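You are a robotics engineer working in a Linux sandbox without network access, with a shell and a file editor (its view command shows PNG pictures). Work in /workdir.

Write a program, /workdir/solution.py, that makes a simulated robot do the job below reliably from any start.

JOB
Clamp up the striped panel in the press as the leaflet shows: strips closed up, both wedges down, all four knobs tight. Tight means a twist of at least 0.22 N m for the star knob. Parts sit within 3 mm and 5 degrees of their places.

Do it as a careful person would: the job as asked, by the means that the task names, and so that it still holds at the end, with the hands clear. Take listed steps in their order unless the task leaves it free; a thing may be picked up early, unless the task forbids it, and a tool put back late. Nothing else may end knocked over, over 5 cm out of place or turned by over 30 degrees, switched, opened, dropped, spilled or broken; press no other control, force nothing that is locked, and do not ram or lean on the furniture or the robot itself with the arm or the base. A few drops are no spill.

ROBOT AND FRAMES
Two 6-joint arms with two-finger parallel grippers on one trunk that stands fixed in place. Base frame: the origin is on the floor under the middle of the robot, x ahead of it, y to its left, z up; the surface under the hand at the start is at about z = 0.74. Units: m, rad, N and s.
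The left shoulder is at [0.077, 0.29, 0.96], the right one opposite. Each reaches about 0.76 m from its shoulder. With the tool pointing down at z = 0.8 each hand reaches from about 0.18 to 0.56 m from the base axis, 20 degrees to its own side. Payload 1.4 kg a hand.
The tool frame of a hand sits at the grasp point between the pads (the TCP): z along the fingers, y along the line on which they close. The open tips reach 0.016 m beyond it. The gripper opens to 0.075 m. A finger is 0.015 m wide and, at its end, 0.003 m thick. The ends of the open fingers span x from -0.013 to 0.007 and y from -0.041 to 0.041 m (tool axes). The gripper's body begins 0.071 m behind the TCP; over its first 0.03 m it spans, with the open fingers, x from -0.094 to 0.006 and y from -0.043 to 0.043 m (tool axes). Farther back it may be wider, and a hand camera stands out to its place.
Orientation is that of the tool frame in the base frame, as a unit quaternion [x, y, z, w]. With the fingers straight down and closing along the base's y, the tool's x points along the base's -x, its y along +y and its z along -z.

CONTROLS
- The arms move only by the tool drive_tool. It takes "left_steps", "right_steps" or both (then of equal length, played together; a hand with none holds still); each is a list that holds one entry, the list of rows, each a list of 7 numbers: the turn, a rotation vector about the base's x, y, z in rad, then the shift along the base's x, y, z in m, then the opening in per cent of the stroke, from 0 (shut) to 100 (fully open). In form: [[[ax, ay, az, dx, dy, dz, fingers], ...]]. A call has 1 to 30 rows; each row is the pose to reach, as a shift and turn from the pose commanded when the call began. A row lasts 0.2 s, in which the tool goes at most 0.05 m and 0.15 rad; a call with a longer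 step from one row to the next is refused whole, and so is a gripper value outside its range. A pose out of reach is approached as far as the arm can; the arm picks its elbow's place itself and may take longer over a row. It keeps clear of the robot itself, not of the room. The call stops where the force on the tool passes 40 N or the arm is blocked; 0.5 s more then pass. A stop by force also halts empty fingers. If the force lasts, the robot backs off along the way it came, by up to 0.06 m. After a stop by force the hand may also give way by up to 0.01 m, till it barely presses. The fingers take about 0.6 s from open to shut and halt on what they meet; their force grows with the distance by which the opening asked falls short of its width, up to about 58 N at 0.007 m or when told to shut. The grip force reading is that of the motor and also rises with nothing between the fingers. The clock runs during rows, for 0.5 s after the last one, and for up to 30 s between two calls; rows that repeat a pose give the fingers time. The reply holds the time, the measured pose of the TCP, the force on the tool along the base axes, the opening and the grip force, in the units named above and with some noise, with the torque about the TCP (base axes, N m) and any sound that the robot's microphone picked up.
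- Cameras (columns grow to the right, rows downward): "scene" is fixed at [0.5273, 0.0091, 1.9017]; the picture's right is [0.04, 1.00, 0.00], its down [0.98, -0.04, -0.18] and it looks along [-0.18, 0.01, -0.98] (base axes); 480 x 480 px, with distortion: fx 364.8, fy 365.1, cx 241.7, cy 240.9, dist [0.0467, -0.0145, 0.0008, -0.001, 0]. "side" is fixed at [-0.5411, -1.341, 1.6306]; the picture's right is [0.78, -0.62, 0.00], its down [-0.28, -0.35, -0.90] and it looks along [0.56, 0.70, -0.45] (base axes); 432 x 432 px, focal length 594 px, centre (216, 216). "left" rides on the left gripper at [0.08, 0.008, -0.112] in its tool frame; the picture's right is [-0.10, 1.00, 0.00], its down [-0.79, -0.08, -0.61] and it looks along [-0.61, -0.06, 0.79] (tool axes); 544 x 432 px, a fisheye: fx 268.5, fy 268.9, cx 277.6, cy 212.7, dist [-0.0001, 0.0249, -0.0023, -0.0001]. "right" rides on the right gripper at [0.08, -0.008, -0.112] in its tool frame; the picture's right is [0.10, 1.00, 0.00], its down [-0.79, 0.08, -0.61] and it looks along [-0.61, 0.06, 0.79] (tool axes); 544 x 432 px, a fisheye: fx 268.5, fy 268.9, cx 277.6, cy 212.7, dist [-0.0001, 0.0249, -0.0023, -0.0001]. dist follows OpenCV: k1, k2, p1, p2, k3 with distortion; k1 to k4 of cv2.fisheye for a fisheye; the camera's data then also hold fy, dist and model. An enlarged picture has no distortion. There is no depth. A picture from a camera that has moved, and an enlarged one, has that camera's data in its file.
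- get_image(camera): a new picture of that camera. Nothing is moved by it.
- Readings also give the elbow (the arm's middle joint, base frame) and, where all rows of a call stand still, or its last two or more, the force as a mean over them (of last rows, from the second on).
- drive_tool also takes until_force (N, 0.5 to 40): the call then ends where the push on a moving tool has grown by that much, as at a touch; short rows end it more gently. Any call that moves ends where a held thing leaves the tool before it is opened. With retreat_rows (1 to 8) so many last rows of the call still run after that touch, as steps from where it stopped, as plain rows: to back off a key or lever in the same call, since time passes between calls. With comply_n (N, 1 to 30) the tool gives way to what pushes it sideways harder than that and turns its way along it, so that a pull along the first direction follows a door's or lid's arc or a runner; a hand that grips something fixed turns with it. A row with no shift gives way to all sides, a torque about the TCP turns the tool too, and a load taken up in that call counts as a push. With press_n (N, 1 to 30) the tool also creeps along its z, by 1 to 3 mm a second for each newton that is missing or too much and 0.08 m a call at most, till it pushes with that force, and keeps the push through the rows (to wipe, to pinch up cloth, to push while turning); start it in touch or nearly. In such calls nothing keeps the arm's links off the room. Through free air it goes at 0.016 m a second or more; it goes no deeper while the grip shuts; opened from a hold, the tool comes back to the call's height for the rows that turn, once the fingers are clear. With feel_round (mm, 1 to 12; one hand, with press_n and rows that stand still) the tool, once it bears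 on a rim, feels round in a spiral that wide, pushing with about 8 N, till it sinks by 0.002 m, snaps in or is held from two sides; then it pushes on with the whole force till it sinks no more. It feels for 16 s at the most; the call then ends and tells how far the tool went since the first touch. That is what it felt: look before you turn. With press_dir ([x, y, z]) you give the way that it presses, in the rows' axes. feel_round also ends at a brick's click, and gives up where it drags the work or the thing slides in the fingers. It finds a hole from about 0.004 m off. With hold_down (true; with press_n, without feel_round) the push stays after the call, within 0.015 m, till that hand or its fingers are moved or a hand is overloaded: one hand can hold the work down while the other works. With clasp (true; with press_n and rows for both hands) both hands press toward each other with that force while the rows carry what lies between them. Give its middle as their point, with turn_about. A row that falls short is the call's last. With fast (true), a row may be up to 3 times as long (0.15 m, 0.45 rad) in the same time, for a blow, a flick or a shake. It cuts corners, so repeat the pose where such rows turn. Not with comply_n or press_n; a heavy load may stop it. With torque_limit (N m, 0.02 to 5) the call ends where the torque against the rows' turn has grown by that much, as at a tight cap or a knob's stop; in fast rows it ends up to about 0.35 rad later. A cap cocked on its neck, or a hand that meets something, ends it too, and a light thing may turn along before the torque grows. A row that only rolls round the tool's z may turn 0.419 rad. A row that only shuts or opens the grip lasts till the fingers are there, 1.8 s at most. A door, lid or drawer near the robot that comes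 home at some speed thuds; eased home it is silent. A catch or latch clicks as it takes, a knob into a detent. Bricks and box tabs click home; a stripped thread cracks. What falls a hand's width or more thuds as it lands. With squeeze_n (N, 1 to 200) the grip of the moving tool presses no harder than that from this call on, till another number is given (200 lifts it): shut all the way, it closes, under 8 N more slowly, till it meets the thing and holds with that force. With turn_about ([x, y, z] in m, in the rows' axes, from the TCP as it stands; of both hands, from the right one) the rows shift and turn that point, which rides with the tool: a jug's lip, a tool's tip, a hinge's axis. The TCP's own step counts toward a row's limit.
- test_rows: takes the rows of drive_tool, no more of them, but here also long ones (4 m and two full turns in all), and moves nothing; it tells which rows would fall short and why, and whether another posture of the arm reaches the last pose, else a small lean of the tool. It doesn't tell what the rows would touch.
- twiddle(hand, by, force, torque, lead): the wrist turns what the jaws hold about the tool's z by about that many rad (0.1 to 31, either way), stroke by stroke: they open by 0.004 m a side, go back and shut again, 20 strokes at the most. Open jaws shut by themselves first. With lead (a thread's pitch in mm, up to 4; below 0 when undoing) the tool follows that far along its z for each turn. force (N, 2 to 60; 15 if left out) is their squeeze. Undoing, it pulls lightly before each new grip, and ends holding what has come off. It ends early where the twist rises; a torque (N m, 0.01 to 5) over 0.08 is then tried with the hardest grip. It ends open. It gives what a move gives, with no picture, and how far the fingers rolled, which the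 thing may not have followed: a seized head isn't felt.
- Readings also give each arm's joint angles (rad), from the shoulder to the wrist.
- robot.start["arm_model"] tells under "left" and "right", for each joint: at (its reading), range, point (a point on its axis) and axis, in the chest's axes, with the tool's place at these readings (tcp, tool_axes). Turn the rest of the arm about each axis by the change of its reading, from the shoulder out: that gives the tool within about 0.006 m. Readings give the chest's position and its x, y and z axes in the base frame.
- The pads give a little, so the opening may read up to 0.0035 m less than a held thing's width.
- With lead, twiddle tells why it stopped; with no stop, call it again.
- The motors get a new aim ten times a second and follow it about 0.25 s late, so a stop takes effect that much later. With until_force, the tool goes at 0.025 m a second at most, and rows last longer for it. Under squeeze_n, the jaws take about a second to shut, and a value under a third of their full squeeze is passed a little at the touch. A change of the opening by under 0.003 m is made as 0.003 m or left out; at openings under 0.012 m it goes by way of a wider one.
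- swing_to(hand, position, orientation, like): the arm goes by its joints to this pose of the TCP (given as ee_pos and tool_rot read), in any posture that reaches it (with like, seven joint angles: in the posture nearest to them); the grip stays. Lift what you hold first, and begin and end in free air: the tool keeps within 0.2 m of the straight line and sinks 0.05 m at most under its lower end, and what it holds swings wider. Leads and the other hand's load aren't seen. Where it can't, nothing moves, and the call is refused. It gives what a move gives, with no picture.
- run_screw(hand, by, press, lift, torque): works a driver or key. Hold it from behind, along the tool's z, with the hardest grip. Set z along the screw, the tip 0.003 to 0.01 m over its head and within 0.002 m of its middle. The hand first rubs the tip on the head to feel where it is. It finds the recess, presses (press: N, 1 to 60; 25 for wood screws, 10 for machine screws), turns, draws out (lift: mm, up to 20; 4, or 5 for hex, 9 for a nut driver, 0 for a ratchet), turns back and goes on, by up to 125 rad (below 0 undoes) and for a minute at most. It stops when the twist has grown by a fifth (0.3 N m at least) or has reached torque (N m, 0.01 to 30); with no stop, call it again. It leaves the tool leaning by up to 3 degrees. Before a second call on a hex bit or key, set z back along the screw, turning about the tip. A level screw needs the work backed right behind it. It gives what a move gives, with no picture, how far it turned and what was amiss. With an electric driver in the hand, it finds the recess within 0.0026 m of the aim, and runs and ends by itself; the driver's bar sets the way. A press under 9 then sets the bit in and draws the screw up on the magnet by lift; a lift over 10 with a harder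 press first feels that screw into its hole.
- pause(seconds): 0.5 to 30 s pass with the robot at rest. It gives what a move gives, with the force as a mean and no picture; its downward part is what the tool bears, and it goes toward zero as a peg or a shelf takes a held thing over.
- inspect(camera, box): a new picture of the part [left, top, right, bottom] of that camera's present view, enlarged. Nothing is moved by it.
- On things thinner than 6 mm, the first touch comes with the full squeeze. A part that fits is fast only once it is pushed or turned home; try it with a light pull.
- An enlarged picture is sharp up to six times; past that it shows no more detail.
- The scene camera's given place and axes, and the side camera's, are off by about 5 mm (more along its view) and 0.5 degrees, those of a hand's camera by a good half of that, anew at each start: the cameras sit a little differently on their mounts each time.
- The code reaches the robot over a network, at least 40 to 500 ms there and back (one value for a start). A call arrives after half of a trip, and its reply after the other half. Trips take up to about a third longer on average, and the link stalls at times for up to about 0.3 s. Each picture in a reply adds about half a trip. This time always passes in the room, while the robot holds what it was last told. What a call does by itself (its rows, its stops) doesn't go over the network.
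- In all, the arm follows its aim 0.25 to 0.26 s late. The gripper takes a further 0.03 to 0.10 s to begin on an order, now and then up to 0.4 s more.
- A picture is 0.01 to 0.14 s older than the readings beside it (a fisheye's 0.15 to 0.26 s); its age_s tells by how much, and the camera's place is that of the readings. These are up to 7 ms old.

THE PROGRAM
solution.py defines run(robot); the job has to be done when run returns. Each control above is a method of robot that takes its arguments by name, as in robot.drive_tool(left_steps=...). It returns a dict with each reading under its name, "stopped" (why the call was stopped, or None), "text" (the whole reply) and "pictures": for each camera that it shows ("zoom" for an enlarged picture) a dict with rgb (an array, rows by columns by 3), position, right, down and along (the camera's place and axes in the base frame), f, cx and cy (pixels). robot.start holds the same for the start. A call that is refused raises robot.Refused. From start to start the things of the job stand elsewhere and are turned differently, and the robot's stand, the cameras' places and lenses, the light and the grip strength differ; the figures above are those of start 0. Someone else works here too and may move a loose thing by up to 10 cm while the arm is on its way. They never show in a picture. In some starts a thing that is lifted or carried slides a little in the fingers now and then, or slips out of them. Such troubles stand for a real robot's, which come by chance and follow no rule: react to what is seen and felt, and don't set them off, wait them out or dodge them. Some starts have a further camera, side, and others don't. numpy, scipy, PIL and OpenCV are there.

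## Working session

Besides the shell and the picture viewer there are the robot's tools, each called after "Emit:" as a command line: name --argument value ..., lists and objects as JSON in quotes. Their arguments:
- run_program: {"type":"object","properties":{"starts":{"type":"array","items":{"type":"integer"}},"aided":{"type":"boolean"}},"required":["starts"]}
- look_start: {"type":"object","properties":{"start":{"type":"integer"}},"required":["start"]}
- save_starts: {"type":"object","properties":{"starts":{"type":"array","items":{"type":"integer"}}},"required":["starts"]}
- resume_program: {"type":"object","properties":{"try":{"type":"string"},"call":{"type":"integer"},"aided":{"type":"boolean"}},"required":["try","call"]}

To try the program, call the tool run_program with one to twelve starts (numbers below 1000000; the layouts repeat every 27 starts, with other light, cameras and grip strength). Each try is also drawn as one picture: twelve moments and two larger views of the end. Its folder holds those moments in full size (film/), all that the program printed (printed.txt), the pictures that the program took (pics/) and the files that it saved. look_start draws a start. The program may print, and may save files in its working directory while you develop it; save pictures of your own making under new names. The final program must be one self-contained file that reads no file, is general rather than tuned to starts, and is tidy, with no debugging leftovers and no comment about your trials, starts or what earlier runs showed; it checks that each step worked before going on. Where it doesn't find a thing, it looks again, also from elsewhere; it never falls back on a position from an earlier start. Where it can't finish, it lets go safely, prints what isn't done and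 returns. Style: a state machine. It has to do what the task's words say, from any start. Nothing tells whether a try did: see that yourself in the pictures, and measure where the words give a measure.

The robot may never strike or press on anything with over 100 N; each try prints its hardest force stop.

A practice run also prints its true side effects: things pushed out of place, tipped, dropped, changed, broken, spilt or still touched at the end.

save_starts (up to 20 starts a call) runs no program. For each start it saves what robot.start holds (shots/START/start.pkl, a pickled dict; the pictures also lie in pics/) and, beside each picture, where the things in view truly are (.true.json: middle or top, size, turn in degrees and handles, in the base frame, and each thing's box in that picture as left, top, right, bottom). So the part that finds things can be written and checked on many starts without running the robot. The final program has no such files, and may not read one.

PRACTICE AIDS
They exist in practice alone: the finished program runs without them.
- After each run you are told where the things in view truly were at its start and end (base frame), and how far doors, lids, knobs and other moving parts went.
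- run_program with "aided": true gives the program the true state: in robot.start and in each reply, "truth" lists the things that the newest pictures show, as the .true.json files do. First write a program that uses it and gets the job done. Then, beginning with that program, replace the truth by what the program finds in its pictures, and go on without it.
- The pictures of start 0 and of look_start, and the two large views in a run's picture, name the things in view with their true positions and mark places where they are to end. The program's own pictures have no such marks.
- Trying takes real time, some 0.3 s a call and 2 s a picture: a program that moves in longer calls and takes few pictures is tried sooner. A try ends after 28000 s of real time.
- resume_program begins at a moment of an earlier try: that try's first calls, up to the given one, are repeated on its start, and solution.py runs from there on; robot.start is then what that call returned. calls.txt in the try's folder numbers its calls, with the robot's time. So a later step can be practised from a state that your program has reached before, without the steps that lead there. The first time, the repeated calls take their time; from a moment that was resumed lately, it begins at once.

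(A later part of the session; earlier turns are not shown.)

Emit:
run_program --starts '[424,426,427,431,436,437,438,439,440,441,448,451]' --aided true

```text
start 424: the program ran to its end; ended at 680 s after 443 calls; force stops 0; side effects: none; picture: runs/072_start424/film.png
truly, at the start (base frame, m): wide ash strip middle [0.448, 0.239, 0.749], turned 3.0 degrees; narrow walnut strip middle [0.633, 0.31, 0.749], turned 2.0 degrees; narrow ash strip middle [0.471, -0.25, 0.749], turned 3.0 degrees; wide walnut strip middle [0.494, -0.316, 0.749], turned -1.0 degrees; narrow ash strip middle [0.482, 0.185, 0.749], turned 0.0 degrees; narrow walnut strip middle [0.516, 0.12, 0.749], turned -2.0 degrees; wide ash strip middle [0.42, 0.389, 0.749], turned -174.0 degrees; press wedge middle [0.587, -0.564, 0.763], turned 39.0 degrees; oak clamping bar middle [0.455, -0.388, 0.75], turned -84.0 degrees; press wedge middle [0.63, -0.26, 0.763], turned 14.0 degrees; oak clamping bar middle [0.501, -0.452, 0.75], turned -88.0 degrees; star knob middle [0.428, -0.572, 0.751], turned 99.0 degrees; star knob middle [0.352, -0.583, 0.751], turned 164.0 degrees; star knob middle [0.502, -0.549, 0.751], turned 69.0 degrees; star knob middle [0.757, -0.318, 0.751], turned 64.0 degrees; model divider middle [0.395, -0.673, 0.8], turned -90.0 degrees
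truly, at the end (base frame, m): wide ash strip middle [0.604, -0.07, 0.781], turned -90.0 degrees; narrow walnut strip middle [0.476, -0.07, 0.781], turned -90.0 degrees; narrow ash strip middle [0.553, -0.07, 0.781], turned 90.0 degrees; wide walnut strip middle [0.526, -0.07, 0.781], turned 90.0 degrees; narrow ash strip middle [0.499, -0.07, 0.781], turned -90.0 degrees; narrow walnut strip middle [0.576, -0.07, 0.781], turned -90.0 degrees; wide ash strip middle [0.448, -0.07, 0.781], turned 89.0 degrees; press wedge middle [0.416, -0.169, 0.794], turned -91.0 degrees; oak clamping bar middle [0.455, -0.388, 0.75], turned -84.0 degrees; press wedge middle [0.417, 0.03, 0.782], turned -90.0 degrees; oak clamping bar middle [0.501, -0.452, 0.75], turned -88.0 degrees; star knob middle [0.428, -0.572, 0.751], turned 99.0 degrees; star knob middle [0.352, -0.583, 0.751], turned 164.0 degrees; star knob middle [0.502, -0.549, 0.751], turned 69.0 degrees; star knob middle [0.757, -0.318, 0.751], turned 64.0 degrees; model divider middle [0.395, -0.673, 0.8], turned -90.0 degrees

start 426: the program ran to its end; ended at 778 s after 534 calls; force stops 0; side effects: none; picture: runs/072_start426/film.png
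truly, at the start (base frame, m): wide ash strip middle [0.41, 0.36, 0.749], turned 4.0 degrees; narrow walnut strip middle [0.395, 0.502, 0.749], turned -179.0 degrees; narrow ash strip middle [0.394, -0.166, 0.749], turned 1.0 degrees; wide walnut strip middle [0.44, -0.483, 0.749], turned -9.0 degrees; narrow ash strip middle [0.384, 0.297, 0.749], turned -2.0 degrees; narrow walnut strip middle [0.36, 0.229, 0.749], turned -6.0 degrees; wide ash strip middle [0.44, 0.443, 0.749], turned -178.0 degrees; press wedge middle [0.661, -0.312, 0.763], turned -98.0 degrees; oak clamping bar middle [0.39, -0.283, 0.75], turned -90.0 degrees; press wedge middle [0.609, -0.104, 0.763], turned 67.0 degrees; oak clamping bar middle [0.428, -0.329, 0.75], turned 90.0 degrees; star knob middle [0.251, -0.374, 0.751], turned -174.0 degrees; star knob middle [0.236, 0.037, 0.751], turned 164.0 degrees; star knob middle [0.531, -0.226, 0.751], turned 149.0 degrees; star knob middle [0.249, -0.499, 0.751], turned -109.0 degrees; model divider middle [0.295, -0.573, 0.8], turned -90.0 degrees
truly, at the end (base frame, m): wide ash strip middle [0.503, 0.03, 0.781], turned -90.0 degrees; narrow walnut strip middle [0.375, 0.03, 0.781], turned 90.0 degrees; narrow ash strip middle [0.398, 0.03, 0.781], turned 90.0 degrees; wide walnut strip middle [0.425, 0.029, 0.781], turned 90.0 degrees; narrow ash strip middle [0.452, 0.029, 0.781], turned -90.0 degrees; narrow walnut strip middle [0.475, 0.031, 0.781], turned -90.0 degrees; wide ash strip middle [0.347, 0.029, 0.781], turned 90.0 degrees; press wedge middle [0.316, -0.069, 0.794], turned -90.0 degrees; oak clamping bar middle [0.39, -0.283, 0.75], turned -90.0 degrees; press wedge middle [0.315, 0.131, 0.796], turned -90.0 degrees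; oak clamping bar middle [0.428, -0.329, 0.75], turned 90.0 degrees; star knob middle [0.251, -0.374, 0.751], turned -174.0 degrees; star knob middle [0.236, 0.037, 0.751], turned 164.0 degrees; star knob middle [0.531, -0.226, 0.751], turned 149.0 degrees; star knob middle [0.249, -0.499, 0.751], turned -109.0 degrees; model divider middle [0.295, -0.573, 0.8], turned -90.0 degrees

start 427: the program ran to its end; ended at 585 s after 391 calls; force stops 0; side effects: none; picture: runs/072_start427/film.png
truly, at the start (base frame, m): wide ash strip middle [0.396, 0.347, 0.749], turned 0.0 degrees; narrow walnut strip middle [0.444, 0.43, 0.749], turned -173.0 degrees; narrow ash strip middle [0.43, -0.162, 0.749], turned 7.0 degrees; wide walnut strip middle [0.436, -0.229, 0.749], turned -2.0 degrees; narrow ash strip middle [0.454, 0.292, 0.749], turned 1.0 degrees; narrow walnut strip middle [0.458, 0.222, 0.749], turned -5.0 degrees; wide ash strip middle [0.418, 0.482, 0.749], turned -174.0 degrees; press wedge middle [0.631, -0.181, 0.763], turned -93.0 degrees; oak clamping bar middle [0.415, -0.288, 0.75], turned -92.0 degrees; press wedge middle [0.645, -0.098, 0.763], turned 169.0 degrees; oak clamping bar middle [0.456, -0.37, 0.75], turned -97.0 degrees; star knob middle [0.276, -0.451, 0.751], turned 158.0 degrees; star knob middle [0.536, -0.44, 0.751], turned 94.0 degrees; star knob middle [0.668, -0.32, 0.751], turned -139.0 degrees; star knob middle [0.409, -0.508, 0.751], turned 91.0 degrees
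truly, at the end (base frame, m): wide ash strip middle [0.553, 0.03, 0.781], turned -90.0 degrees; narrow walnut strip middle [0.425, 0.031, 0.781], turned 90.0 degrees; narrow ash strip middle [0.448, 0.031, 0.781], turned 90.0 degrees; wide walnut strip middle [0.475, 0.029, 0.781], turned 90.0 degrees; narrow ash strip middle [0.502, 0.03, 0.781], turned -90.0 degrees; narrow walnut strip middle [0.525, 0.031, 0.781], turned -90.0 degrees; wide ash strip middle [0.397, 0.03, 0.781], turned 90.0 degrees; press wedge middle [0.366, -0.069, 0.793], turned -90.0 degrees; oak clamping bar middle [0.415, -0.288, 0.75], turned -92.0 degrees; press wedge middle [0.366, 0.131, 0.795], turned -90.0 degrees; oak clamping bar middle [0.456, -0.37, 0.75], turned -97.0 degrees; star knob middle [0.276, -0.451, 0.751], turned 158.0 degrees; star knob middle [0.536, -0.44, 0.751], turned 94.0 degrees; star knob middle [0.668, -0.32, 0.751], turned -139.0 degrees; star knob middle [0.409, -0.508, 0.751], turned 91.0 degrees; model divider middle [0.345, -0.573, 0.8], turned -90.0 degrees

start 431: the program ran to its end; ended at 765 s after 499 calls; force stops 0; side effects: none; picture: runs/072_start431/film.png
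truly, at the start (base frame, m): wide ash strip middle [0.503, 0.347, 0.749], turned -1.0 degrees; narrow walnut strip middle [0.421, 0.406, 0.749], turned -176.0 degrees; narrow ash strip middle [0.47, -0.154, 0.749], turned 0.0 degrees; wide walnut strip middle [0.47, -0.226, 0.749], turned -3.0 degrees; narrow ash strip middle [0.497, 0.24, 0.749], turned 7.0 degrees; narrow walnut strip middle [0.329, 0.227, 0.749], turned -91.0 degrees; wide ash strip middle [0.498, 0.493, 0.749], turned 180.0 degrees; press wedge middle [0.66, -0.317, 0.763], turned 121.0 degrees; oak clamping bar middle [0.478, -0.291, 0.75], turned -94.0 degrees; press wedge middle [0.695, -0.075, 0.763], turned 95.0 degrees; oak clamping bar middle [0.485, -0.344, 0.75], turned -90.0 degrees; star knob middle [0.576, -0.403, 0.751], turned 105.0 degrees; star knob middle [0.64, -0.458, 0.751], turned -60.0 degrees; star knob middle [0.654, -0.253, 0.751], turned -25.0 degrees; star knob middle [0.358, -0.419, 0.751], turned 116.0 degrees; model divider middle [0.395, -0.573, 0.8], turned -90.0 degrees
truly, at the end (base frame, m): wide ash strip middle [0.603, 0.03, 0.781], turned -90.0 degrees; narrow walnut strip middle [0.475, 0.03, 0.781], turned 90.0 degrees; narrow ash strip middle [0.498, 0.03, 0.781], turned 90.0 degrees; wide walnut strip middle [0.525, 0.029, 0.781], turned 90.0 degrees; narrow ash strip middle [0.552, 0.03, 0.781], turned -90.0 degrees; narrow walnut strip middle [0.575, 0.029, 0.781], turned -90.0 degrees; wide ash strip middle [0.447, 0.03, 0.781], turned 90.0 degrees; press wedge middle [0.415, -0.071, 0.797], turned -90.0 degrees; oak clamping bar middle [0.478, -0.291, 0.75], turned -94.0 degrees; press wedge middle [0.416, 0.13, 0.789], turned -90.0 degrees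; oak clamping bar middle [0.485, -0.344, 0.75], turned -90.0 degrees; star knob middle [0.576, -0.403, 0.751], turned 105.0 degrees; star knob middle [0.64, -0.458, 0.751], turned -60.0 degrees; star knob middle [0.654, -0.253, 0.751], turned -25.0 degrees; star knob middle [0.358, -0.419, 0.751], turned 116.0 degrees; model divider middle [0.395, -0.573, 0.8], turned -90.0 degrees
recovering: the narrow walnut is not where it was expected

start 436: the program ran to its end; ended at 619 s after 426 calls; force stops 0; side effects: none; picture: runs/072_start436/film.png
truly, at the start (base frame, m): wide ash strip middle [0.372, 0.379, 0.749], turned -17.0 degrees; narrow walnut strip middle [0.649, 0.431, 0.749], turned 172.0 degrees; narrow ash strip middle [0.439, -0.158, 0.749], turned 7.0 degrees; wide walnut strip middle [0.444, -0.229, 0.749], turned 3.0 degrees; narrow ash strip middle [0.402, 0.234, 0.749], turned 1.0 degrees; narrow walnut strip middle [0.287, 0.04, 0.749], turned 86.0 degrees; wide ash strip middle [0.53, 0.478, 0.749], turned -175.0 degrees; press wedge middle [0.694, -0.266, 0.763], turned -178.0 degrees; oak clamping bar middle [0.393, -0.299, 0.75], turned -91.0 degrees; press wedge middle [0.363, -0.462, 0.763], turned -2.0 degrees; oak clamping bar middle [0.442, -0.349, 0.75], turned -90.0 degrees; star knob middle [0.326, -0.407, 0.751], turned -108.0 degrees; star knob middle [0.683, -0.33, 0.751], turned 79.0 degrees; star knob middle [0.524, -0.428, 0.751], turned -29.0 degrees; star knob middle [0.273, -0.187, 0.751], turned -5.0 degrees; model divider middle [0.345, -0.573, 0.8], turned -90.0 degrees
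truly, at the end (base frame, m): wide ash strip middle [0.553, 0.031, 0.781], turned -90.0 degrees; narrow walnut strip middle [0.426, 0.029, 0.781], turned 90.0 degrees; narrow ash strip middle [0.449, 0.03, 0.781], turned 90.0 degrees; wide walnut strip middle [0.475, 0.03, 0.781], turned 90.0 degrees; narrow ash strip middle [0.502, 0.029, 0.781], turned -90.0 degrees; narrow walnut strip middle [0.525, 0.029, 0.781], turned 90.0 degrees; wide ash strip middle [0.398, 0.029, 0.781], turned 90.0 degrees; press wedge middle [0.366, 0.131, 0.791], turned -90.0 degrees; oak clamping bar middle [0.393, -0.299, 0.75], turned -91.0 degrees; press wedge middle [0.366, -0.07, 0.793], turned -90.0 degrees; oak clamping bar middle [0.442, -0.349, 0.75], turned -90.0 degrees; star knob middle [0.326, -0.407, 0.751], turned -108.0 degrees; star knob middle [0.683, -0.33, 0.751], turned 79.0 degrees; star knob middle [0.524, -0.428, 0.751], turned -29.0 degrees; star knob middle [0.273, -0.187, 0.751], turned -5.0 degrees; model divider middle [0.345, -0.573, 0.8], turned -90.0 degrees

start 437: the program ran to its end; ended at 701 s after 462 calls; force stops 0; side effects: none; picture: runs/072_start437/film.png
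truly, at the start (base frame, m): wide ash strip middle [0.42, 0.236, 0.749], turned -1.0 degrees; narrow walnut strip middle [0.445, 0.296, 0.749], turned -176.0 degrees; narrow ash strip middle [0.432, -0.259, 0.749], turned 5.0 degrees; wide walnut strip middle [0.42, -0.328, 0.749], turned -2.0 degrees; narrow ash strip middle [0.432, 0.185, 0.749], turned 0.0 degrees; narrow walnut strip middle [0.386, 0.131, 0.749], turned 5.0 degrees; wide ash strip middle [0.399, 0.391, 0.749], turned 177.0 degrees; press wedge middle [0.599, -0.292, 0.763], turned -133.0 degrees; oak clamping bar middle [0.491, -0.383, 0.75], turned -90.0 degrees; press wedge middle [0.782, -0.308, 0.763], turned 73.0 degrees; oak clamping bar middle [0.422, -0.49, 0.75], turned -79.0 degrees; star knob middle [0.252, -0.235, 0.751], turned -101.0 degrees; star knob middle [0.284, -0.411, 0.751], turned -119.0 degrees; star knob middle [0.368, -0.579, 0.751], turned 47.0 degrees; star knob middle [0.536, -0.577, 0.751], turned -14.0 degrees
truly, at the end (base frame, m): wide ash strip middle [0.554, -0.07, 0.781], turned -91.0 degrees; narrow walnut strip middle [0.426, -0.07, 0.781], turned 89.0 degrees; narrow ash strip middle [0.503, -0.069, 0.781], turned 89.0 degrees; wide walnut strip middle [0.476, -0.07, 0.781], turned 89.0 degrees; narrow ash strip middle [0.449, -0.07, 0.781], turned -91.0 degrees; narrow walnut strip middle [0.526, -0.071, 0.781], turned 89.0 degrees; wide ash strip middle [0.398, -0.071, 0.781], turned 89.0 degrees; press wedge middle [0.365, -0.171, 0.799], turned -91.0 degrees; oak clamping bar middle [0.491, -0.383, 0.75], turned -90.0 degrees; press wedge middle [0.367, 0.03, 0.786], turned -90.0 degrees; oak clamping bar middle [0.422, -0.49, 0.75], turned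 -79.0 degrees; star knob middle [0.252, -0.235, 0.751], turned -101.0 degrees; star knob middle [0.284, -0.411, 0.751], turned -119.0 degrees; star knob middle [0.368, -0.579, 0.751], turned 47.0 degrees; star knob middle [0.536, -0.577, 0.751], turned -14.0 degrees; model divider middle [0.345, -0.673, 0.8], turned -90.0 degrees
recovering: the narrow walnut is not where it was expected

start 438: the program ran to its end; ended at 851 s after 456 calls; force stops 0; side effects: none; picture: runs/072_start438/film.png
truly, at the start (base frame, m): wide ash strip middle [0.467, 0.288, 0.749], turned -1.0 degrees; narrow walnut strip middle [0.599, 0.356, 0.749], turned 6.0 degrees; narrow ash strip middle [0.477, -0.2, 0.749], turned 1.0 degrees; wide walnut strip middle [0.327, -0.046, 0.749], turned 85.0 degrees; narrow ash strip middle [0.492, 0.229, 0.749], turned 1.0 degrees; narrow walnut strip middle [0.481, 0.179, 0.749], turned 1.0 degrees; wide ash strip middle [0.427, 0.429, 0.749], turned -175.0 degrees; press wedge middle [0.553, -0.263, 0.763], turned -12.0 degrees; oak clamping bar middle [0.462, -0.317, 0.75], turned -90.0 degrees; press wedge middle [0.639, -0.311, 0.763], turned 88.0 degrees; oak clamping bar middle [0.466, -0.376, 0.75], turned -93.0 degrees; star knob middle [0.394, -0.443, 0.751], turned 98.0 degrees; star knob middle [0.461, -0.541, 0.751], turned -35.0 degrees; star knob middle [0.452, -0.454, 0.751], turned 175.0 degrees; star knob middle [0.595, -0.473, 0.751], turned 18.0 degrees; model divider middle [0.395, -0.623, 0.8], turned -90.0 degrees
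truly, at the end (base frame, m): wide ash strip middle [0.604, -0.02, 0.781], turned -90.0 degrees; narrow walnut strip middle [0.476, -0.02, 0.781], turned -90.0 degrees; narrow ash strip middle [0.553, -0.02, 0.781], turned 90.0 degrees; wide walnut strip middle [0.526, -0.02, 0.781], turned 90.0 degrees; narrow ash strip middle [0.499, -0.02, 0.781], turned -90.0 degrees; narrow walnut strip middle [0.576, -0.02, 0.781], turned -90.0 degrees; wide ash strip middle [0.448, -0.02, 0.781], turned 90.0 degrees; press wedge middle [0.417, -0.121, 0.785], turned -90.0 degrees; oak clamping bar middle [0.462, -0.317, 0.75], turned -90.0 degrees; press wedge middle [0.416, 0.082, 0.793], turned -90.0 degrees; oak clamping bar middle [0.466, -0.376, 0.75], turned -93.0 degrees; star knob middle [0.394, -0.443, 0.751], turned 98.0 degrees; star knob middle [0.461, -0.541, 0.751], turned -35.0 degrees; star knob middle [0.452, -0.454, 0.751], turned 175.0 degrees; star knob middle [0.595, -0.473, 0.751], turned 18.0 degrees; model divider middle [0.395, -0.623, 0.8], turned -90.0 degrees

start 439: the program ran to its end; ended at 798 s after 494 calls; force stops 0; side effects: none; picture: runs/072_start439/film.png
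truly, at the start (base frame, m): wide ash strip middle [0.37, 0.293, 0.749], turned 0.0 degrees; narrow walnut strip middle [0.466, 0.355, 0.749], turned 166.0 degrees; narrow ash strip middle [0.393, -0.245, 0.749], turned -8.0 degrees; wide walnut strip middle [0.255, -0.412, 0.749], turned -92.0 degrees; narrow ash strip middle [0.382, 0.235, 0.749], turned 0.0 degrees; narrow walnut strip middle [0.347, 0.168, 0.749], turned 11.0 degrees; wide ash strip middle [0.381, 0.433, 0.749], turned 179.0 degrees; press wedge middle [0.488, -0.377, 0.763], turned -51.0 degrees; oak clamping bar middle [0.566, -0.542, 0.75], turned -97.0 degrees; press wedge middle [0.637, -0.317, 0.763], turned 79.0 degrees; oak clamping bar middle [0.557, -0.346, 0.75], turned 1.0 degrees; star knob middle [0.338, -0.495, 0.751], turned -116.0 degrees; star knob middle [0.694, -0.332, 0.751], turned -52.0 degrees; star knob middle [0.34, -0.353, 0.751], turned -85.0 degrees; star knob middle [0.424, -0.315, 0.751], turned 8.0 degrees; model divider middle [0.295, -0.623, 0.8], turned -90.0 degrees
truly, at the end (base frame, m): wide ash strip middle [0.503, -0.02, 0.781], turned -90.0 degrees; narrow walnut strip middle [0.375, -0.021, 0.781], turned 90.0 degrees; narrow ash strip middle [0.398, -0.02, 0.781], turned 90.0 degrees; wide walnut strip middle [0.425, -0.02, 0.781], turned 90.0 degrees; narrow ash strip middle [0.452, -0.02, 0.781], turned -90.0 degrees; narrow walnut strip middle [0.475, -0.02, 0.781], turned -90.0 degrees; wide ash strip middle [0.347, -0.021, 0.781], turned 90.0 degrees; press wedge middle [0.316, -0.12, 0.791], turned -90.0 degrees; oak clamping bar middle [0.566, -0.542, 0.75], turned -97.0 degrees; press wedge middle [0.316, 0.08, 0.794], turned -90.0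 degrees; oak clamping bar middle [0.557, -0.346, 0.75], turned 1.0 degrees; star knob middle [0.338, -0.495, 0.751], turned -116.0 degrees; star knob middle [0.694, -0.332, 0.751], turned -52.0 degrees; star knob middle [0.34, -0.353, 0.751], turned -85.0 degrees; star knob middle [0.424, -0.315, 0.751], turned 8.0 degrees; model divider middle [0.295, -0.623, 0.8], turned -90.0 degrees
recovering: a strip does not close up
recovering: the wide walnut is not where it was expected

start 440: the program ran to its end; ended at 842 s after 493 calls; force stops 0; side effects: none; picture: runs/072_start440/film.png
truly, at the start (base frame, m): wide ash strip middle [0.387, 0.3, 0.749], turned 5.0 degrees; narrow walnut strip middle [0.389, 0.373, 0.749], turned -4.0 degrees; narrow ash strip middle [0.429, -0.205, 0.749], turned -3.0 degrees; wide walnut strip middle [0.437, -0.277, 0.749], turned 5.0 degrees; narrow ash strip middle [0.415, 0.223, 0.749], turned 2.0 degrees; narrow walnut strip middle [0.607, 0.26, 0.749], turned -83.0 degrees; wide ash strip middle [0.415, 0.435, 0.749], turned 178.0 degrees; press wedge middle [0.605, -0.432, 0.763], turned 128.0 degrees; oak clamping bar middle [0.4, -0.345, 0.75], turned -87.0 degrees; press wedge middle [0.445, -0.543, 0.763], turned 30.0 degrees; oak clamping bar middle [0.419, -0.409, 0.75], turned -87.0 degrees; star knob middle [0.42, -0.479, 0.751], turned 72.0 degrees; star knob middle [0.328, -0.545, 0.751], turned -15.0 degrees; star knob middle [0.623, -0.245, 0.751], turned -80.0 degrees; star knob middle [0.623, -0.316, 0.751], turned 174.0 degrees; model divider middle [0.345, -0.623, 0.8], turned -90.0 degrees
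truly, at the end (base frame, m): wide ash strip middle [0.553, -0.019, 0.781], turned -90.0 degrees; narrow walnut strip middle [0.525, -0.02, 0.781], turned -90.0 degrees; narrow ash strip middle [0.502, -0.019, 0.781], turned 90.0 degrees; wide walnut strip middle [0.475, -0.02, 0.781], turned 90.0 degrees; narrow ash strip middle [0.448, -0.021, 0.781], turned -90.0 degrees; narrow walnut strip middle [0.425, -0.02, 0.781], turned -90.0 degrees; wide ash strip middle [0.397, -0.021, 0.781], turned 90.0 degrees; press wedge middle [0.365, 0.081, 0.797], turned -90.0 degrees; oak clamping bar middle [0.4, -0.345, 0.75], turned -87.0 degrees; press wedge middle [0.366, -0.121, 0.789], turned -90.0 degrees; oak clamping bar middle [0.419, -0.409, 0.75], turned -87.0 degrees; star knob middle [0.42, -0.479, 0.751], turned 72.0 degrees; star knob middle [0.328, -0.545, 0.751], turned -15.0 degrees; star knob middle [0.623, -0.245, 0.751], turned -80.0 degrees; star knob middle [0.623, -0.316, 0.751], turned 174.0 degrees; model divider middle [0.345, -0.623, 0.8], turned -90.0 degrees

start 441: the program ran to its end; ended at 824 s after 467 calls; force stops 0; side effects: none; picture: runs/072_start441/film.png
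truly, at the start (base frame, m): wide ash strip middle [0.389, 0.245, 0.749], turned -3.0 degrees; narrow walnut strip middle [0.373, 0.333, 0.749], turned 9.0 degrees; narrow ash strip middle [0.514, -0.281, 0.749], turned 3.0 degrees; wide walnut strip middle [0.44, -0.335, 0.749], turned 0.0 degrees; narrow ash strip middle [0.432, 0.185, 0.749], turned 0.0 degrees; narrow walnut strip middle [0.47, 0.13, 0.749], turned -5.0 degrees; wide ash strip middle [0.454, 0.383, 0.749], turned -179.0 degrees; press wedge middle [0.662, -0.169, 0.763], turned -6.0 degrees; oak clamping bar middle [0.433, -0.391, 0.75], turned -87.0 degrees; press wedge middle [0.722, -0.435, 0.763], turned -92.0 degrees; oak clamping bar middle [0.461, -0.474, 0.75], turned -83.0 degrees; star knob middle [0.265, -0.331, 0.751], turned 111.0 degrees; star knob middle [0.683, -0.494, 0.751], turned 162.0 degrees; star knob middle [0.408, -0.585, 0.751], turned 140.0 degrees; star knob middle [0.273, -0.472, 0.751], turned 24.0 degrees
truly, at the end (base frame, m): wide ash strip middle [0.554, -0.07, 0.781], turned -90.0 degrees; narrow walnut strip middle [0.426, -0.07, 0.781], turned -90.0 degrees; narrow ash strip middle [0.503, -0.069, 0.781], turned 90.0 degrees; wide walnut strip middle [0.476, -0.07, 0.781], turned 90.0 degrees; narrow ash strip middle [0.449, -0.07, 0.781], turned -90.0 degrees; narrow walnut strip middle [0.526, -0.069, 0.781], turned -90.0 degrees; wide ash strip middle [0.398, -0.07, 0.781], turned 90.0 degrees; press wedge middle [0.366, 0.03, 0.79], turned -90.0 degrees; oak clamping bar middle [0.433, -0.391, 0.75], turned -87.0 degrees; press wedge middle [0.367, -0.17, 0.784], turned -90.0 degrees; oak clamping bar middle [0.461, -0.474, 0.75], turned -83.0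 degrees; star knob middle [0.265, -0.331, 0.751], turned 111.0 degrees; star knob middle [0.683, -0.494, 0.751], turned 162.0 degrees; star knob middle [0.408, -0.585, 0.751], turned 140.0 degrees; star knob middle [0.273, -0.472, 0.751], turned 24.0 degrees; model divider middle [0.345, -0.673, 0.8], turned -90.0 degrees
recovering: the wedge is not where it was expected

start 448: the program ran to its end; ended at 793 s after 465 calls; force stops 0; side effects: none; picture: runs/072_start448/film.png
truly, at the start (base frame, m): wide ash strip middle [0.534, 0.246, 0.749], turned 1.0 degrees; narrow walnut strip middle [0.635, 0.323, 0.749], turned 177.0 degrees; narrow ash strip middle [0.561, -0.282, 0.749], turned -3.0 degrees; wide walnut strip middle [0.507, -0.338, 0.749], turned 1.0 degrees; narrow ash strip middle [0.508, 0.189, 0.749], turned -3.0 degrees; narrow walnut strip middle [0.623, 0.115, 0.749], turned -175.0 degrees; wide ash strip middle [0.48, 0.398, 0.749], turned 180.0 degrees; press wedge middle [0.75, -0.149, 0.763], turned 171.0 degrees; oak clamping bar middle [0.578, -0.397, 0.75], turned -91.0 degrees; press wedge middle [0.395, -0.141, 0.763], turned 83.0 degrees; oak clamping bar middle [0.551, -0.461, 0.75], turned -93.0 degrees; star knob middle [0.705, -0.594, 0.751], turned 164.0 degrees; star knob middle [0.36, -0.244, 0.751], turned 104.0 degrees; star knob middle [0.45, -0.591, 0.751], turned 45.0 degrees; star knob middle [0.619, -0.553, 0.751], turned -5.0 degrees; model divider middle [0.445, -0.673, 0.8], turned -90.0 degrees
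truly, at the end (base frame, m): wide ash strip middle [0.655, -0.071, 0.781], turned -90.0 degrees; narrow walnut strip middle [0.627, -0.071, 0.781], turned 90.0 degrees; narrow ash strip middle [0.604, -0.071, 0.781], turned 90.0 degrees; wide walnut strip middle [0.577, -0.07, 0.781], turned 90.0 degrees; narrow ash strip middle [0.55, -0.07, 0.781], turned -90.0 degrees; narrow walnut strip middle [0.527, -0.069, 0.781], turned 90.0 degrees; wide ash strip middle [0.499, -0.069, 0.781], turned 90.0 degrees; press wedge middle [0.468, 0.029, 0.78], turned -90.0 degrees; oak clamping bar middle [0.578, -0.397, 0.75], turned -91.0 degrees; press wedge middle [0.467, -0.169, 0.787], turned -90.0 degrees; oak clamping bar middle [0.551, -0.461, 0.75], turned -93.0 degrees; star knob middle [0.705, -0.594, 0.751], turned 164.0 degrees; star knob middle [0.36, -0.244, 0.751], turned 104.0 degrees; star knob middle [0.45, -0.591, 0.751], turned 45.0 degrees; star knob middle [0.619, -0.553, 0.751], turned -5.0 degrees
recovering: the right arm stopped: stopped in row 27 (right hand): the held thing left the tool; the commanded pose is now the measured one

start 451: the program ran to its end; ended at 976 s after 505 calls; force stops 0; side effects: none; picture: runs/072_start451/film.png
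truly, at the start (base frame, m): wide ash strip middle [0.448, 0.239, 0.749], turned 3.0 degrees; narrow walnut strip middle [0.633, 0.31, 0.749], turned 2.0 degrees; narrow ash strip middle [0.471, -0.25, 0.749], turned 3.0 degrees; wide walnut strip middle [0.494, -0.316, 0.749], turned -1.0 degrees; narrow ash strip middle [0.482, 0.185, 0.749], turned 0.0 degrees; narrow walnut strip middle [0.516, 0.12, 0.749], turned -2.0 degrees; wide ash strip middle [0.42, 0.389, 0.749], turned -174.0 degrees; press wedge middle [0.587, -0.563, 0.763], turned 39.0 degrees; oak clamping bar middle [0.455, -0.388, 0.75], turned -84.0 degrees; press wedge middle [0.63, -0.26, 0.763], turned 14.0 degrees; oak clamping bar middle [0.501, -0.452, 0.75], turned -88.0 degrees; star knob middle [0.429, -0.572, 0.751], turned 99.0 degrees; star knob middle [0.352, -0.583, 0.751], turned 164.0 degrees; star knob middle [0.502, -0.549, 0.751], turned 69.0 degrees; star knob middle [0.757, -0.318, 0.751], turned 64.0 degrees; model divider middle [0.395, -0.673, 0.8], turned -90.0 degrees
truly, at the end (base frame, m): wide ash strip middle [0.605, -0.07, 0.781], turned -90.0 degrees; narrow walnut strip middle [0.477, -0.069, 0.781], turned -90.0 degrees; narrow ash strip middle [0.554, -0.07, 0.781], turned 90.0 degrees; wide walnut strip middle [0.527, -0.07, 0.781], turned 90.0 degrees; narrow ash strip middle [0.5, -0.069, 0.781], turned -90.0 degrees; narrow walnut strip middle [0.577, -0.07, 0.781], turned -90.0 degrees; wide ash strip middle [0.449, -0.07, 0.781], turned 90.0 degrees; press wedge middle [0.418, -0.17, 0.782], turned -90.0 degrees; oak clamping bar middle [0.455, -0.388, 0.75], turned -84.0 degrees; press wedge middle [0.418, 0.031, 0.782], turned -90.0 degrees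; oak clamping bar middle [0.501, -0.452, 0.75], turned -88.0 degrees; star knob middle [0.429, -0.572, 0.751], turned 99.0 degrees; star knob middle [0.352, -0.583, 0.751], turned 164.0 degrees; star knob middle [0.502, -0.549, 0.751], turned 69.0 degrees; star knob middle [0.757, -0.318, 0.751], turned 64.0 degrees; model divider middle [0.395, -0.673, 0.8], turned -90.0 degrees
recovering: a strip does not close up
```

```bash
cd /workdir; for d in runs/072_start*; do echo == $d; grep -E '^strip 6 short|wedge miss|wedge in|wedge let go|wedge stands|^TRUTH|TROUBLE|slide' $d/notes.txt | sed -E 's/([0-9]\.[0-9])[0-9]+/\1/g; s/  +/ /g; s/\[ /[/g; s/ \]/]/g; s/wedge miss \[([^]]*)\] \[[^]]*\]/miss[\1]/; s/strip 6 short ([^ ]*) slack (\[[^]]*\]).*/s6 \1 \2/; s/TRUTH.*(we.*we.*)/T \1/; s/SLACK //; s/wedge //; s/ -?0\.\]/]/' | tr '\n' '|' | sed 's/| /|/g' | cut -c1-1100; echo; done
```

```text
== runs/072_start424
 slide [-5.0 0.8 -0.4] True 0.8 0.3 was 0.8 0.2|slide [0.8 0.0] True 0.5 0.4 was 0.5 0.3|slide [-0.6 -0.9 -0.7] True 0.7 0.3 was 0.7 0.3|s6 3.9 [4.2 5.0]|s6 2.0 [2.8 2.3]|s6 2.6 [3. 2.2]|miss[-1.4 -1.0] [2.3 2.1]|miss[-0.5 -0.2] [2.4 2.2]|in [-100.5 -99.5 39.6] [2.4 2.0]|let go 9.6 [2.3 1.9]|stands 10.0 [2.3 1.8]|miss[-0.9 0.2] [2.8 1.6]|miss[-0.5 -0.7] [2.9 1.6]|in [-99.3 100.3 41.5] [3.0 1.5]|let go -4.1 [2.7 0.6]|stands -3.9 [2.7 0.4]|stands -3.9 [2.5 0.4]|T we[-98,100,42] we[-99,-99,54]|T we[-98,100,42] we[-99,-99,54]|

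== runs/072_start426
 slide [-1.8 -0.] True 0.9 0.7 was 0.9 0.3|slide [1.1 0. 0.0] True 0.9 0.8 was 0.8 0.2|slide [3.9 -0.0] True 0.8 0.4 was 0.8 0.3|s6 4.0 [5.0 5.4]|s6 3.8 [4.4 3.8]|s6 3.7 [4.1 3.7]|s6 3.2 [4.1 3.5]|s6 2.2 [3.5 3.4]|s6 2.6 [3.0 3.4]|s6 2.4 [2.7 3.2]|s6 2.9 [2.8 3.3]|miss[-0.6 -1.5] [2.1 3.4]|miss[-2.1 -1.6] [2.2 3.4]|miss[-0.4 1.6] [2.2 3.4]|miss[2.2 -1.2] [2.3 3.4]|miss[-0.9 0.8] [2.2 3.4]|in [-100.5 -98.6 40.3] [2.2 3.5]|let go 8.4 [2.0 3.5]|stands 8.3 [2.0 3.5]|miss[-0.5 -2.0] [2.6 3.1]|miss[-0.4 -0.0] [2.8 3.1]|in [-101.0 103.6 41.1] [2.8 3.1]|let go 12.6 [2.8 2.9]|stands 12.7 [2.8 3.]|stands 12.0 [2.6 2.8]|stands 10.9 [2.5 2.8]|stands 9.0 [2.5 2.6]|T we[-99,-99,54] we[-100,101,56]|T we[-99,-99,54] we[-100,101,56]|

== runs/072_start427
 slide [-6.3 0.0 0.1] True 0.7 0.5 was 0.7 0.3|s6 3.5 [3.8 4.1]|s6 3.1 [3.5 2.9]|s6 2.8 [3.5 2.8]|s6 3.5 [3.3 2.9]|s6 2.3 [2.7 2.7]|s6 2.7 [2.6 2.8]|miss[1.2 0.5] [2.1 3.1]|miss[-1.9 -0.8] [2.1 3.1]|miss[-0.6 -1.1] [2.1 3.2]|in [-100.3 -99.4 38.9] [2.0 3.4]|let go 7.3 [1.9 3.6]|stands 7.2 [2.0 3.2]|miss[0.6 0.2] [2.0 2.6]|in [-100.5 100.5 41.] [1.9 2.7]|let go 8.8 [2.1 2.6]|stands 7.6 [2.0 2.6]|T we[-99,-99,53] we[-99,101,55]|T we[-99,-99,53] we[-99,101,55]|

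== runs/072_start431
 slide [0.5 -0.6] True 0.0 0.0 was 0.0 0.0|TROUBLE the narrow walnut is not where it was expected|slide [-0.0 0.0 -0.0] True 0.7 0.3 was 0.7 0.3|s6 3.2 [3.8 2.5]|s6 2.4 [3.5 2.3]|s6 2.2 [3.7 2.5]|s6 3.0 [3.6 2.4]|s6 3.1 [3.7 2.5]|s6 2.9 [3.4 2.4]|s6 3.1 [3.4 2.3]|s6 2.6 [2.9 2.5]|s6 2.7 [3.1 2.4]|miss[-0.8 -0.9] [2.6 2.0]|miss[1.3 0.1] [2.6 2.1]|miss[-0.7 1.3] [2.6 2.0]|miss[0.7 -0.7] [2.6 2.1]|in [-101.1 -101.2 39.0] [2.6 2.0]|let go 10.8 [2.6 2.0]|stands 11.1 [2.6 2.1]|miss[-0.8 0.1] [2.9 1.7]|miss[0.2 1.0] [2.8 1.6]|miss[-0.1 -0.5] [2.8 1.6]|in [-100.8 99.4 39.9] [3.1 1.8]|let go 2.4 [3.2 1.5]|stands 2.4 [3.1 1.2]|T we[-99,100,49] we[-100,-101,57]|T we[-99,100,49] we[-100,-101,57]|

== runs/072_start436
 slide [-0.8 -1.0 -0.7] True 0.7 0.3 was 0.7 0.2|s6 4.4 [5.2 5.0]|s6 3.4 [3.7 4.2]|s6 3.1 [3.5 4.0]|s6 3.8 [3.7 4.0]|s6 3.5 [3.7 3.9]|s6 3.1 [3.7 2.9]|s6 1.6 [2.5 2.2]|s6 2.4 [2.5 2.3]|miss[-0.1 0.4] [1.9 2.4]|in [-100.2 -100.4 40.8] [1.8 2.2]|let go 6.7 [1.8 2.3]|stands 6.9 [1.8 2.3]|miss[0.9 -1.3] [1.6 2.2]|miss[-1.4 1.6] [1.7 1.9]|miss[1.4 -1.4] [1.7 2.2]|miss[-1.5 0.5] [1.7 2.1]|miss[0.2 -0.4] [1.5 2.1]|in [-100.2 100.5 38.5] [1.7 2.1]|let go 5.4 [1.8 2.1]|stands 5.1 [1.8 1.9]|T we[-99,101,51] we[-99,-100,53]|T we[-99,101,51] we[-99,-100,53]|

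== runs/072_start437
 slide [-1.4 -0.0 -0.0] True 0.7 0.5 was 0.7 0.2|slide [-1.6 -0.0 0.2] True 0.9 0.8 was 0.8 0.3|slide [-42.9 1.1] False 0.3 0.2 was 0.2 0.0|TROUBLE the narrow walnut is not where it was expected|s6 4.5 [5.0 4.2]|s6 3.4 [4.9 2.7]|s6 4.0 [4.3 2.7]|s6 3.7 [4.0 2.6]|s6 3.1 [3.2 2.7]|s6 2.9 [3.7 2.4]|miss[-0.4 0.1] [3.3 2.6]|in [-101.6 -102.1 40.3] [3.1 2.9]|let go 13.5 [3.0 2.8]|stands 13.8 [2.9 2.7]|miss[0.0 0.4] [3.4 2.1]|in [-100.4 100.3 39.7] [3.4 2.]|let go 1.6 [3.2 1.2]|stands 1.7 [3.3 1.1]|stands 1.9 [3.0 0.7]|T we[-98,100,46] we[-100,-101,59]|T we[-98,100,46] we[-100,-101,59]|

== runs/072_start438
 slide [-0.9 0.0 0.1] True 0.8 0.4 was 0.8 0.2|slide [0.1 0.0] True 0.8 0.3 was 0.8 0.3|slide [-0.0 0.0 0.0] True 0.6 0.2 was 0.6 0.3|slide [4.7 -0.0] True 0.8 0.5 was 0.8 0.3|slide [2.3 0.0] True 0.8 0.3 was 0.8 0.3|s6 3.8 [5.2 5.0]|slide [0.1 0.0] True 0.8 0.3 was 0.8 0.3|s6 3.1 [4.7 3.4]|s6 2.5 [4.0 3.2]|s6 2.3 [4.1 3.1]|s6 1.8 [3.6 2.9]|s6 2.0 [3.4 3.0]|s6 0.9 [2.1 2.6]|s6 2.4 [2.3 2.7]|miss[-4.0 -1.5] [1.1 2.8]|miss[1.6 1.3] [1.1 2.8]|miss[1.0 -0.7] [1.1 2.9]|in [-100.3 -100.5 40.5] [1.1 2.9]|let go -1.2 [0.3 3.1]|stands -1.1 [0.4 3.1]|miss[-0.5 0.2] [1.1 2.7]|in [-99.3 101.9 41.0] [1.1 2.7]|let go 8.6 [1.1 2.5]|stands 9.2 [1.1 2.5]|stands 6.5 [0.4 2.5]|T we[-98,-101,45] we[-99,102,53]|T we[-98,-101,45] we[-99,102,53]|

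== runs/072_start439
 slide [-0.1 -0.0 -0.1] True 0.6 0.3 was 0.6 0.3|slide [-5.3 -0.6 0.5] True 0.6 0.3 was 0.6 0.3|slide [-6.1 0.0 0.2] True 0.8 0.6 was 0.8 0.3|TROUBLE a strip does not close up|slide [-7.0 -0.0 -0.4] True 0.8 0.5 was 0.8 0.3|slide [-35.0 0.1] True 0.2 0.0 was 0.2 0.0|TROUBLE the wide walnut is not where it was expected|slide [2.7 -0.0] True 0.7 0.7 was 0.7 0.3|slide [1. -0.0] True 0.7 0.3 was 0.7 0.3|slide [6.7 -0.0 0.0] True 0.6 0.4 was 0.6 0.3|slide [-0.5 0.0] True 0.8 0.4 was 0.8 0.3|s6 3.9 [4.5 3.5]|s6 4.4 [4.6 3.4]|slide [-0.2 0.0] True 0.8 0.4 was 0.8 0.3|s6 3.9 [4.9 3.4]|slide [0.0 0.0] True 0.8 0.3 was 0.8 0.3|s6 3.6 [4.6 3.2]|s6 3.6 [4.2 3.2]|s6 3.2 [4.0 3.4]|slide [39.4 -0.0] True 0.6 0.4 was 0.7 0.3|s6 2.8 [3.6 3.1]|s6 3.2 [3.4 2.9]|slide [0.4 -0.] True 0.8 0.5 was 0.7 0.3|s6 2.8 [3.1 3.1]|s6 3.1 [3.2 2.9]|miss[-1.5 0.2] [1.5 2.9]|miss[0.4 -1.0] [1.6 2.8]|miss[-0.9 1.0] [1.5 2.9]|in [-100.9 -99.6 39.7] [1.6 2.8]|let go 4.7 [1.5 2.8]|stands 4.7 [1.5 2.8]|miss[0.0 -0.2] [2.1 2.4]|in [-101.2 100.5 41.0] [2.0 2.5]|let go 7.5 [2.2 2.3]|stands 7.4 [2.1 2.3]|T we[-99,-100,51] we[-

== runs/072_start440
 slide [-2.3 -0.0 -0.1] True 0.9 0.8 was 0.8 0.3|slide [-0.1 -0.9] True 0.8 0.7 was 0.5 0.2|slide [-7.5 -0. 0.0] True 0.9 0.7 was 0.9 0.3|slide [-0.7 0.1 -0.2] True 0.7 0.4 was 0.7 0.3|slide [0.0 0.0 -0.1] True 0.6 0.3 was 0.6 0.3|slide [0.0 -0.0 0.0] True 0.9 0.3 was 0.8 0.3|slide [0.0 -0.0] True 0.9 0.4 was 0.8 0.3|s6 4.4 [4.6 4.0]|s6 4.0 [4.9 3.9]|s6 3.7 [4.5 3.8]|s6 3.0 [4.2 3.5]|s6 3.4 [3.7 3.3]|s6 2.7 [2.4 3.2]|s6 2.8 [2.4 3.4]|miss[-1.5 -0.6] [1.3 3.1]|miss[1. 0.6] [1.4 3.2]|miss[-1.2 0.1] [1.4 3.3]|miss[0.0 -0.6] [1.4 3.3]|in [-100.8 -100.8 40.4] [1.4 3.2]|let go 4.8 [1.4 3.3]|stands 4.8 [1.5 3.2]|stands 3.5 [1.2 3.4]|miss[-1.0 0.5] [1.8 3.0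]|miss[1.4 -0.8] [1.9 3.0]|miss[1.2 0.6] [1.9 3.0]|miss[-0.1 1.2] [2.0 3.1]|in [-101.2 102.3 41.7] [2.0 3.0]|let go 12.6 [1.9 2.8]|stands 12.5 [1.8 3.0]|stands 11.5 [1.8 2.9]|stands 10.1 [1.7 2.7]|T we[-99,-101,49] we[-100,101,57]|T we[-99,-101,49] we[-100,101,57]|

== runs/072_start441
 slide [-1.4 -0.2 -1.6] True 0.7 0.4 was 0.7 0.3|slide [-0.9 -0.0 -0.1] True 0.8 0.5 was 0.8 0.3|s6 4.8 [5.2 5.4]|s6 3.2 [4.7 3.8]|s6 2.6 [3.8 2.7]|s6 2.3 [3.5 2.7]|s6 3.1 [3.6 2.4]|s6 2.4 [3.5 2.2]|s6 2.0 [2.9 2.1]|s6 2.5 [2.8 2.1]|TROUBLE the is not where it was expected|miss[-1.8 -2.2] [1.7 2.2]|miss[-0.2 1.9] [1.8 2.5]|miss[0.1 -1.4] [1.6 2.7]|miss[0.3 0.1] [1.8 2.7]|in [-101.0 -100.3 37.9] [1.7 3.2]|let go -0.8 [0.7 3.3]|stands -2.1 [0.5 3.0]|miss[-0.1 0.8] [1.1 1.9]|miss[0.2 -0.2] [1.1 1.8]|in [-101.1 99.6 41.8] [1.2 2.0]|let go 4.7 [1.2 1.9]|stands 4.6 [1.0 1.9]|stands 3.2 [0.8 1.5]|T we[-98,-100,44] we[-99,100,50]|T we[-98,-100,44] we[-99,100,50]|

== runs/072_start448
 slide [35.9 0. 0.0] True 0.8 0.4 was 0.7 0.3|slide [26.8 -0.] True 0.7 0.6 was 0.5 0.0|slide [1.5 -0.] True 1.0 1.0 was 0.9 0.3|s6 7.1 [7.6 6.6]|s6 1.5 [2.4 1.8]|s6 2.1 [2.4 1.7]|TROUBLE the right arm stopped: stopped in row 27 (right hand): the held thing left the tool; the commanded pose is now the measured one|miss[1.6 -0.1] [1.9 1.8]|miss[-0.6 -0.6] [1.8 1.8]|in [-101.3 -99.5 40.6] [2.0 1.7]|let go 2.3 [1.2 1.9]|stands 2.5 [1.2 1.9]|miss[-0.5 0.1] [1.8 1.6]|in [-99.9 99.2 40.7] [1.8 1.4]|let go -6.3 [1.5 0.2]|stands -6.3 [1.3 0.2]|T we[-97,99,40] we[-98,-99,47]|T we[-97,99,40] we[-98,-99,47]|

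== runs/072_start451
 slide [-34.7 0.9 -0.5] True 0.8 0.3 was 0.9 0.2|slide [0.0 0.0 -1.2] True 0.8 0.3 was 0.7 0.3|TROUBLE a strip does not close up|s6 5.2 [5.1 5.7]|s6 2.3 [2.9 3.7]|s6 1.3 [2.7 2.6]|s6 2.6 [2.8 2.5]|miss[-0.6 -0.4] [2.1 2.6]|in [-101.1 -99.5 40.2] [2.2 2.5]|let go -3.3 [0.4 2.6]|stands -2.9 [0.4 2.5]|stands -3.8 [0.3 2.7]|stands -4.4 [0.3 2.1]|miss[0.5 -2.0] [0.7 1.2]|miss[-0.5 0.3] [0.8 1.3]|in [-100.9 101.8 40.8] [1.0 1.4]|let go -4.6 [0.7 0.4]|stands -4.3 [0.6 0.4]|T we[-97,-100,42] we[-97,101,42]|T we[-97,-100,42] we[-97,101,42]|
```

```bash
cd /workdir; for s in 439 451 448; do echo == $s; grep -nE 'STATE|slide|SITS|TROUBLE|RELAY|retry|  pic|FETCH|^strip' runs/072_start$s/notes.txt | sed -E 's/([0-9]\.[0-9]{2})[0-9]+/\1/g; s/  +/ /g' > tmp/x.txt; n=$(grep -nE 'TROUBLE a strip|slide \[ ?26' tmp/x.txt | head -1 | cut -d: -f1); sed -n "$((n-22)),$((n+6))p" tmp/x.txt | cut -c1-170; done
```

```text
== 439
197:SITS narrow walnut [-1.9, 1.4, -0.0, 0.0, 0.0, 2.2]
198:STATE CLOSE_STRIP 95 171.3
201: slide [-5.37 -0.6 0.53] True 0.63 0.31 was 0.64 0.35
203: pic 21
204:SITS narrow walnut [-1.4, -0.1, 0.5, 4.4, -0.0, -0.7]
209: pic 22
210:strip 1 short 12.17 slack [10.53 9.86] [10.25]
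213: pic 23
214:strip 1 short 10.19 slack [10.53 9.65] [9.96]
215:STATE LAY_STRIP 107 191.9
216:FETCH narrow ash left lean 0.15 cost 0 0 [0.37 0.22 0.74] 0.0 direct
219: pic 24
226: pic 25
229: slide [-6.15 0.01 0.22] True 0.87 0.63 was 0.85 0.38
231: pic 26
236: retry narrow ash 0.49 0.48
238: pic 27
239:SITS narrow ash [-0.6, 2.4, -0.0, -0.0, -0.0, -3.8]
240:STATE CLOSE_STRIP 125 222.0
242: retry narrow ash 0.30 0.05
244: pic 28
245:SITS narrow ash [5.9, -0.8, 3.6, 45.9, -56.6, -7.8]
246:TROUBLE a strip does not close up
247:STATE RECOVER 128 228.5
248:STATE SURVEY 131 231.1
330:STATE LAY_STRIP 142 238.3
331:FETCH narrow ash left lean 0.15 cost 0 0 [ 0.37 -0.04 0.78] 0.0 direct
333: retry narrow ash 0.88 0.10
335: pic 29
== 451
287: pic 32
288:SITS wide walnut [0.8, 1.1, -0.0, -0.0, -0.0, 3.4]
289:STATE CLOSE_STRIP 168 358.7
293: pic 33
294:SITS wide walnut [0.9, -0.3, -0.1, 17.6, 0.8, 4.1]
299: pic 34
300:strip 3 short 13.37 slack [11.09 9.4 ] [10.43 10.26 10.38]
303: pic 35
304:strip 3 short 10.24 slack [11.08 9.72] [10.69 10.33 10.32]
305:STATE LAY_STRIP 180 379.2
306:FETCH narrow ash left lean 0.93 cost 0 0 [0.48 0.18 0.74] 0.0 direct
310: pic 36
316: retry narrow ash 0.61 0.12
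318: pic 37
321: slide [ 0.07 0.03 -1.29] True 0.80 0.38 was 0.75 0.38
323: pic 38
328: pic 39
329:SITS narrow ash [-0.0, -2.7, 0.0, 0.0, 0.0, -9.1]
330:STATE CLOSE_STRIP 200 425.3
333: retry narrow ash 0.35 0.13
335: pic 40
336:SITS narrow ash [2.5, -0.4, 3.7, 20.5, -47.6, -11.8]
337:TROUBLE a strip does not close up
338:STATE RECOVER 206 445.8
339:STATE SURVEY 209 449.5
704:STATE LAY_STRIP 220 457.2
705:FETCH narrow ash right lean 0.15 cost 0 0 [ 0.47 -0.08 0.78] 0.0 direct
708: pic 41
715: pic 42
== 448
403: pic 13
404:strip 0 short 7.72 slack [8.01 8.09] []
408: pic 14
409:strip 0 short 8.05 slack [7.67 7.22] []
410:STATE LAY_STRIP 81 158.0
411:FETCH narrow walnut left lean 0.93 cost 0 0.12 [0.64 0.32 0.74] 0.0 direct
415: pic 15
423: pic 16
426: slide [35.95 0. 0.06] True 0.86 0.41 was 0.74 0.35
428: pic 17
433: pic 18
434:SITS narrow walnut [-0.1, -1.6, 0.0, 0.0, -0.0, 5.3]
435:STATE CLOSE_STRIP 102 200.3
439: pic 19
440:SITS narrow walnut [-0.5, -0.0, -0.7, 0.2, 0.3, 5.2]
446: pic 20
447:strip 1 short 11.22 slack [10.47 9.49] [7.93]
450: pic 21
451:strip 1 short 9.97 slack [11.4 9.38] [7.99]
452:STATE LAY_STRIP 117 230.8
453:FETCH narrow ash right lean 0.15 cost 0.02 3.65 [ 0.57 -0.29 0.74] 0.0 direct
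455: retry narrow ash 0.09 0.00
456: slide [26.83 -0. 0. ] True 0.73 0.69 was 0.57 0.07
458: pic 22
460:FETCH narrow ash right lean 0.15 cost 0 3.63 [ 0.54 -0.27 0.74] 0.0 direct
464: pic 23
470: slide [ 1.52 -0. 0. ] True 1.0 1.0 was 0.92 0.33
472: pic 24
476: pic 25
```

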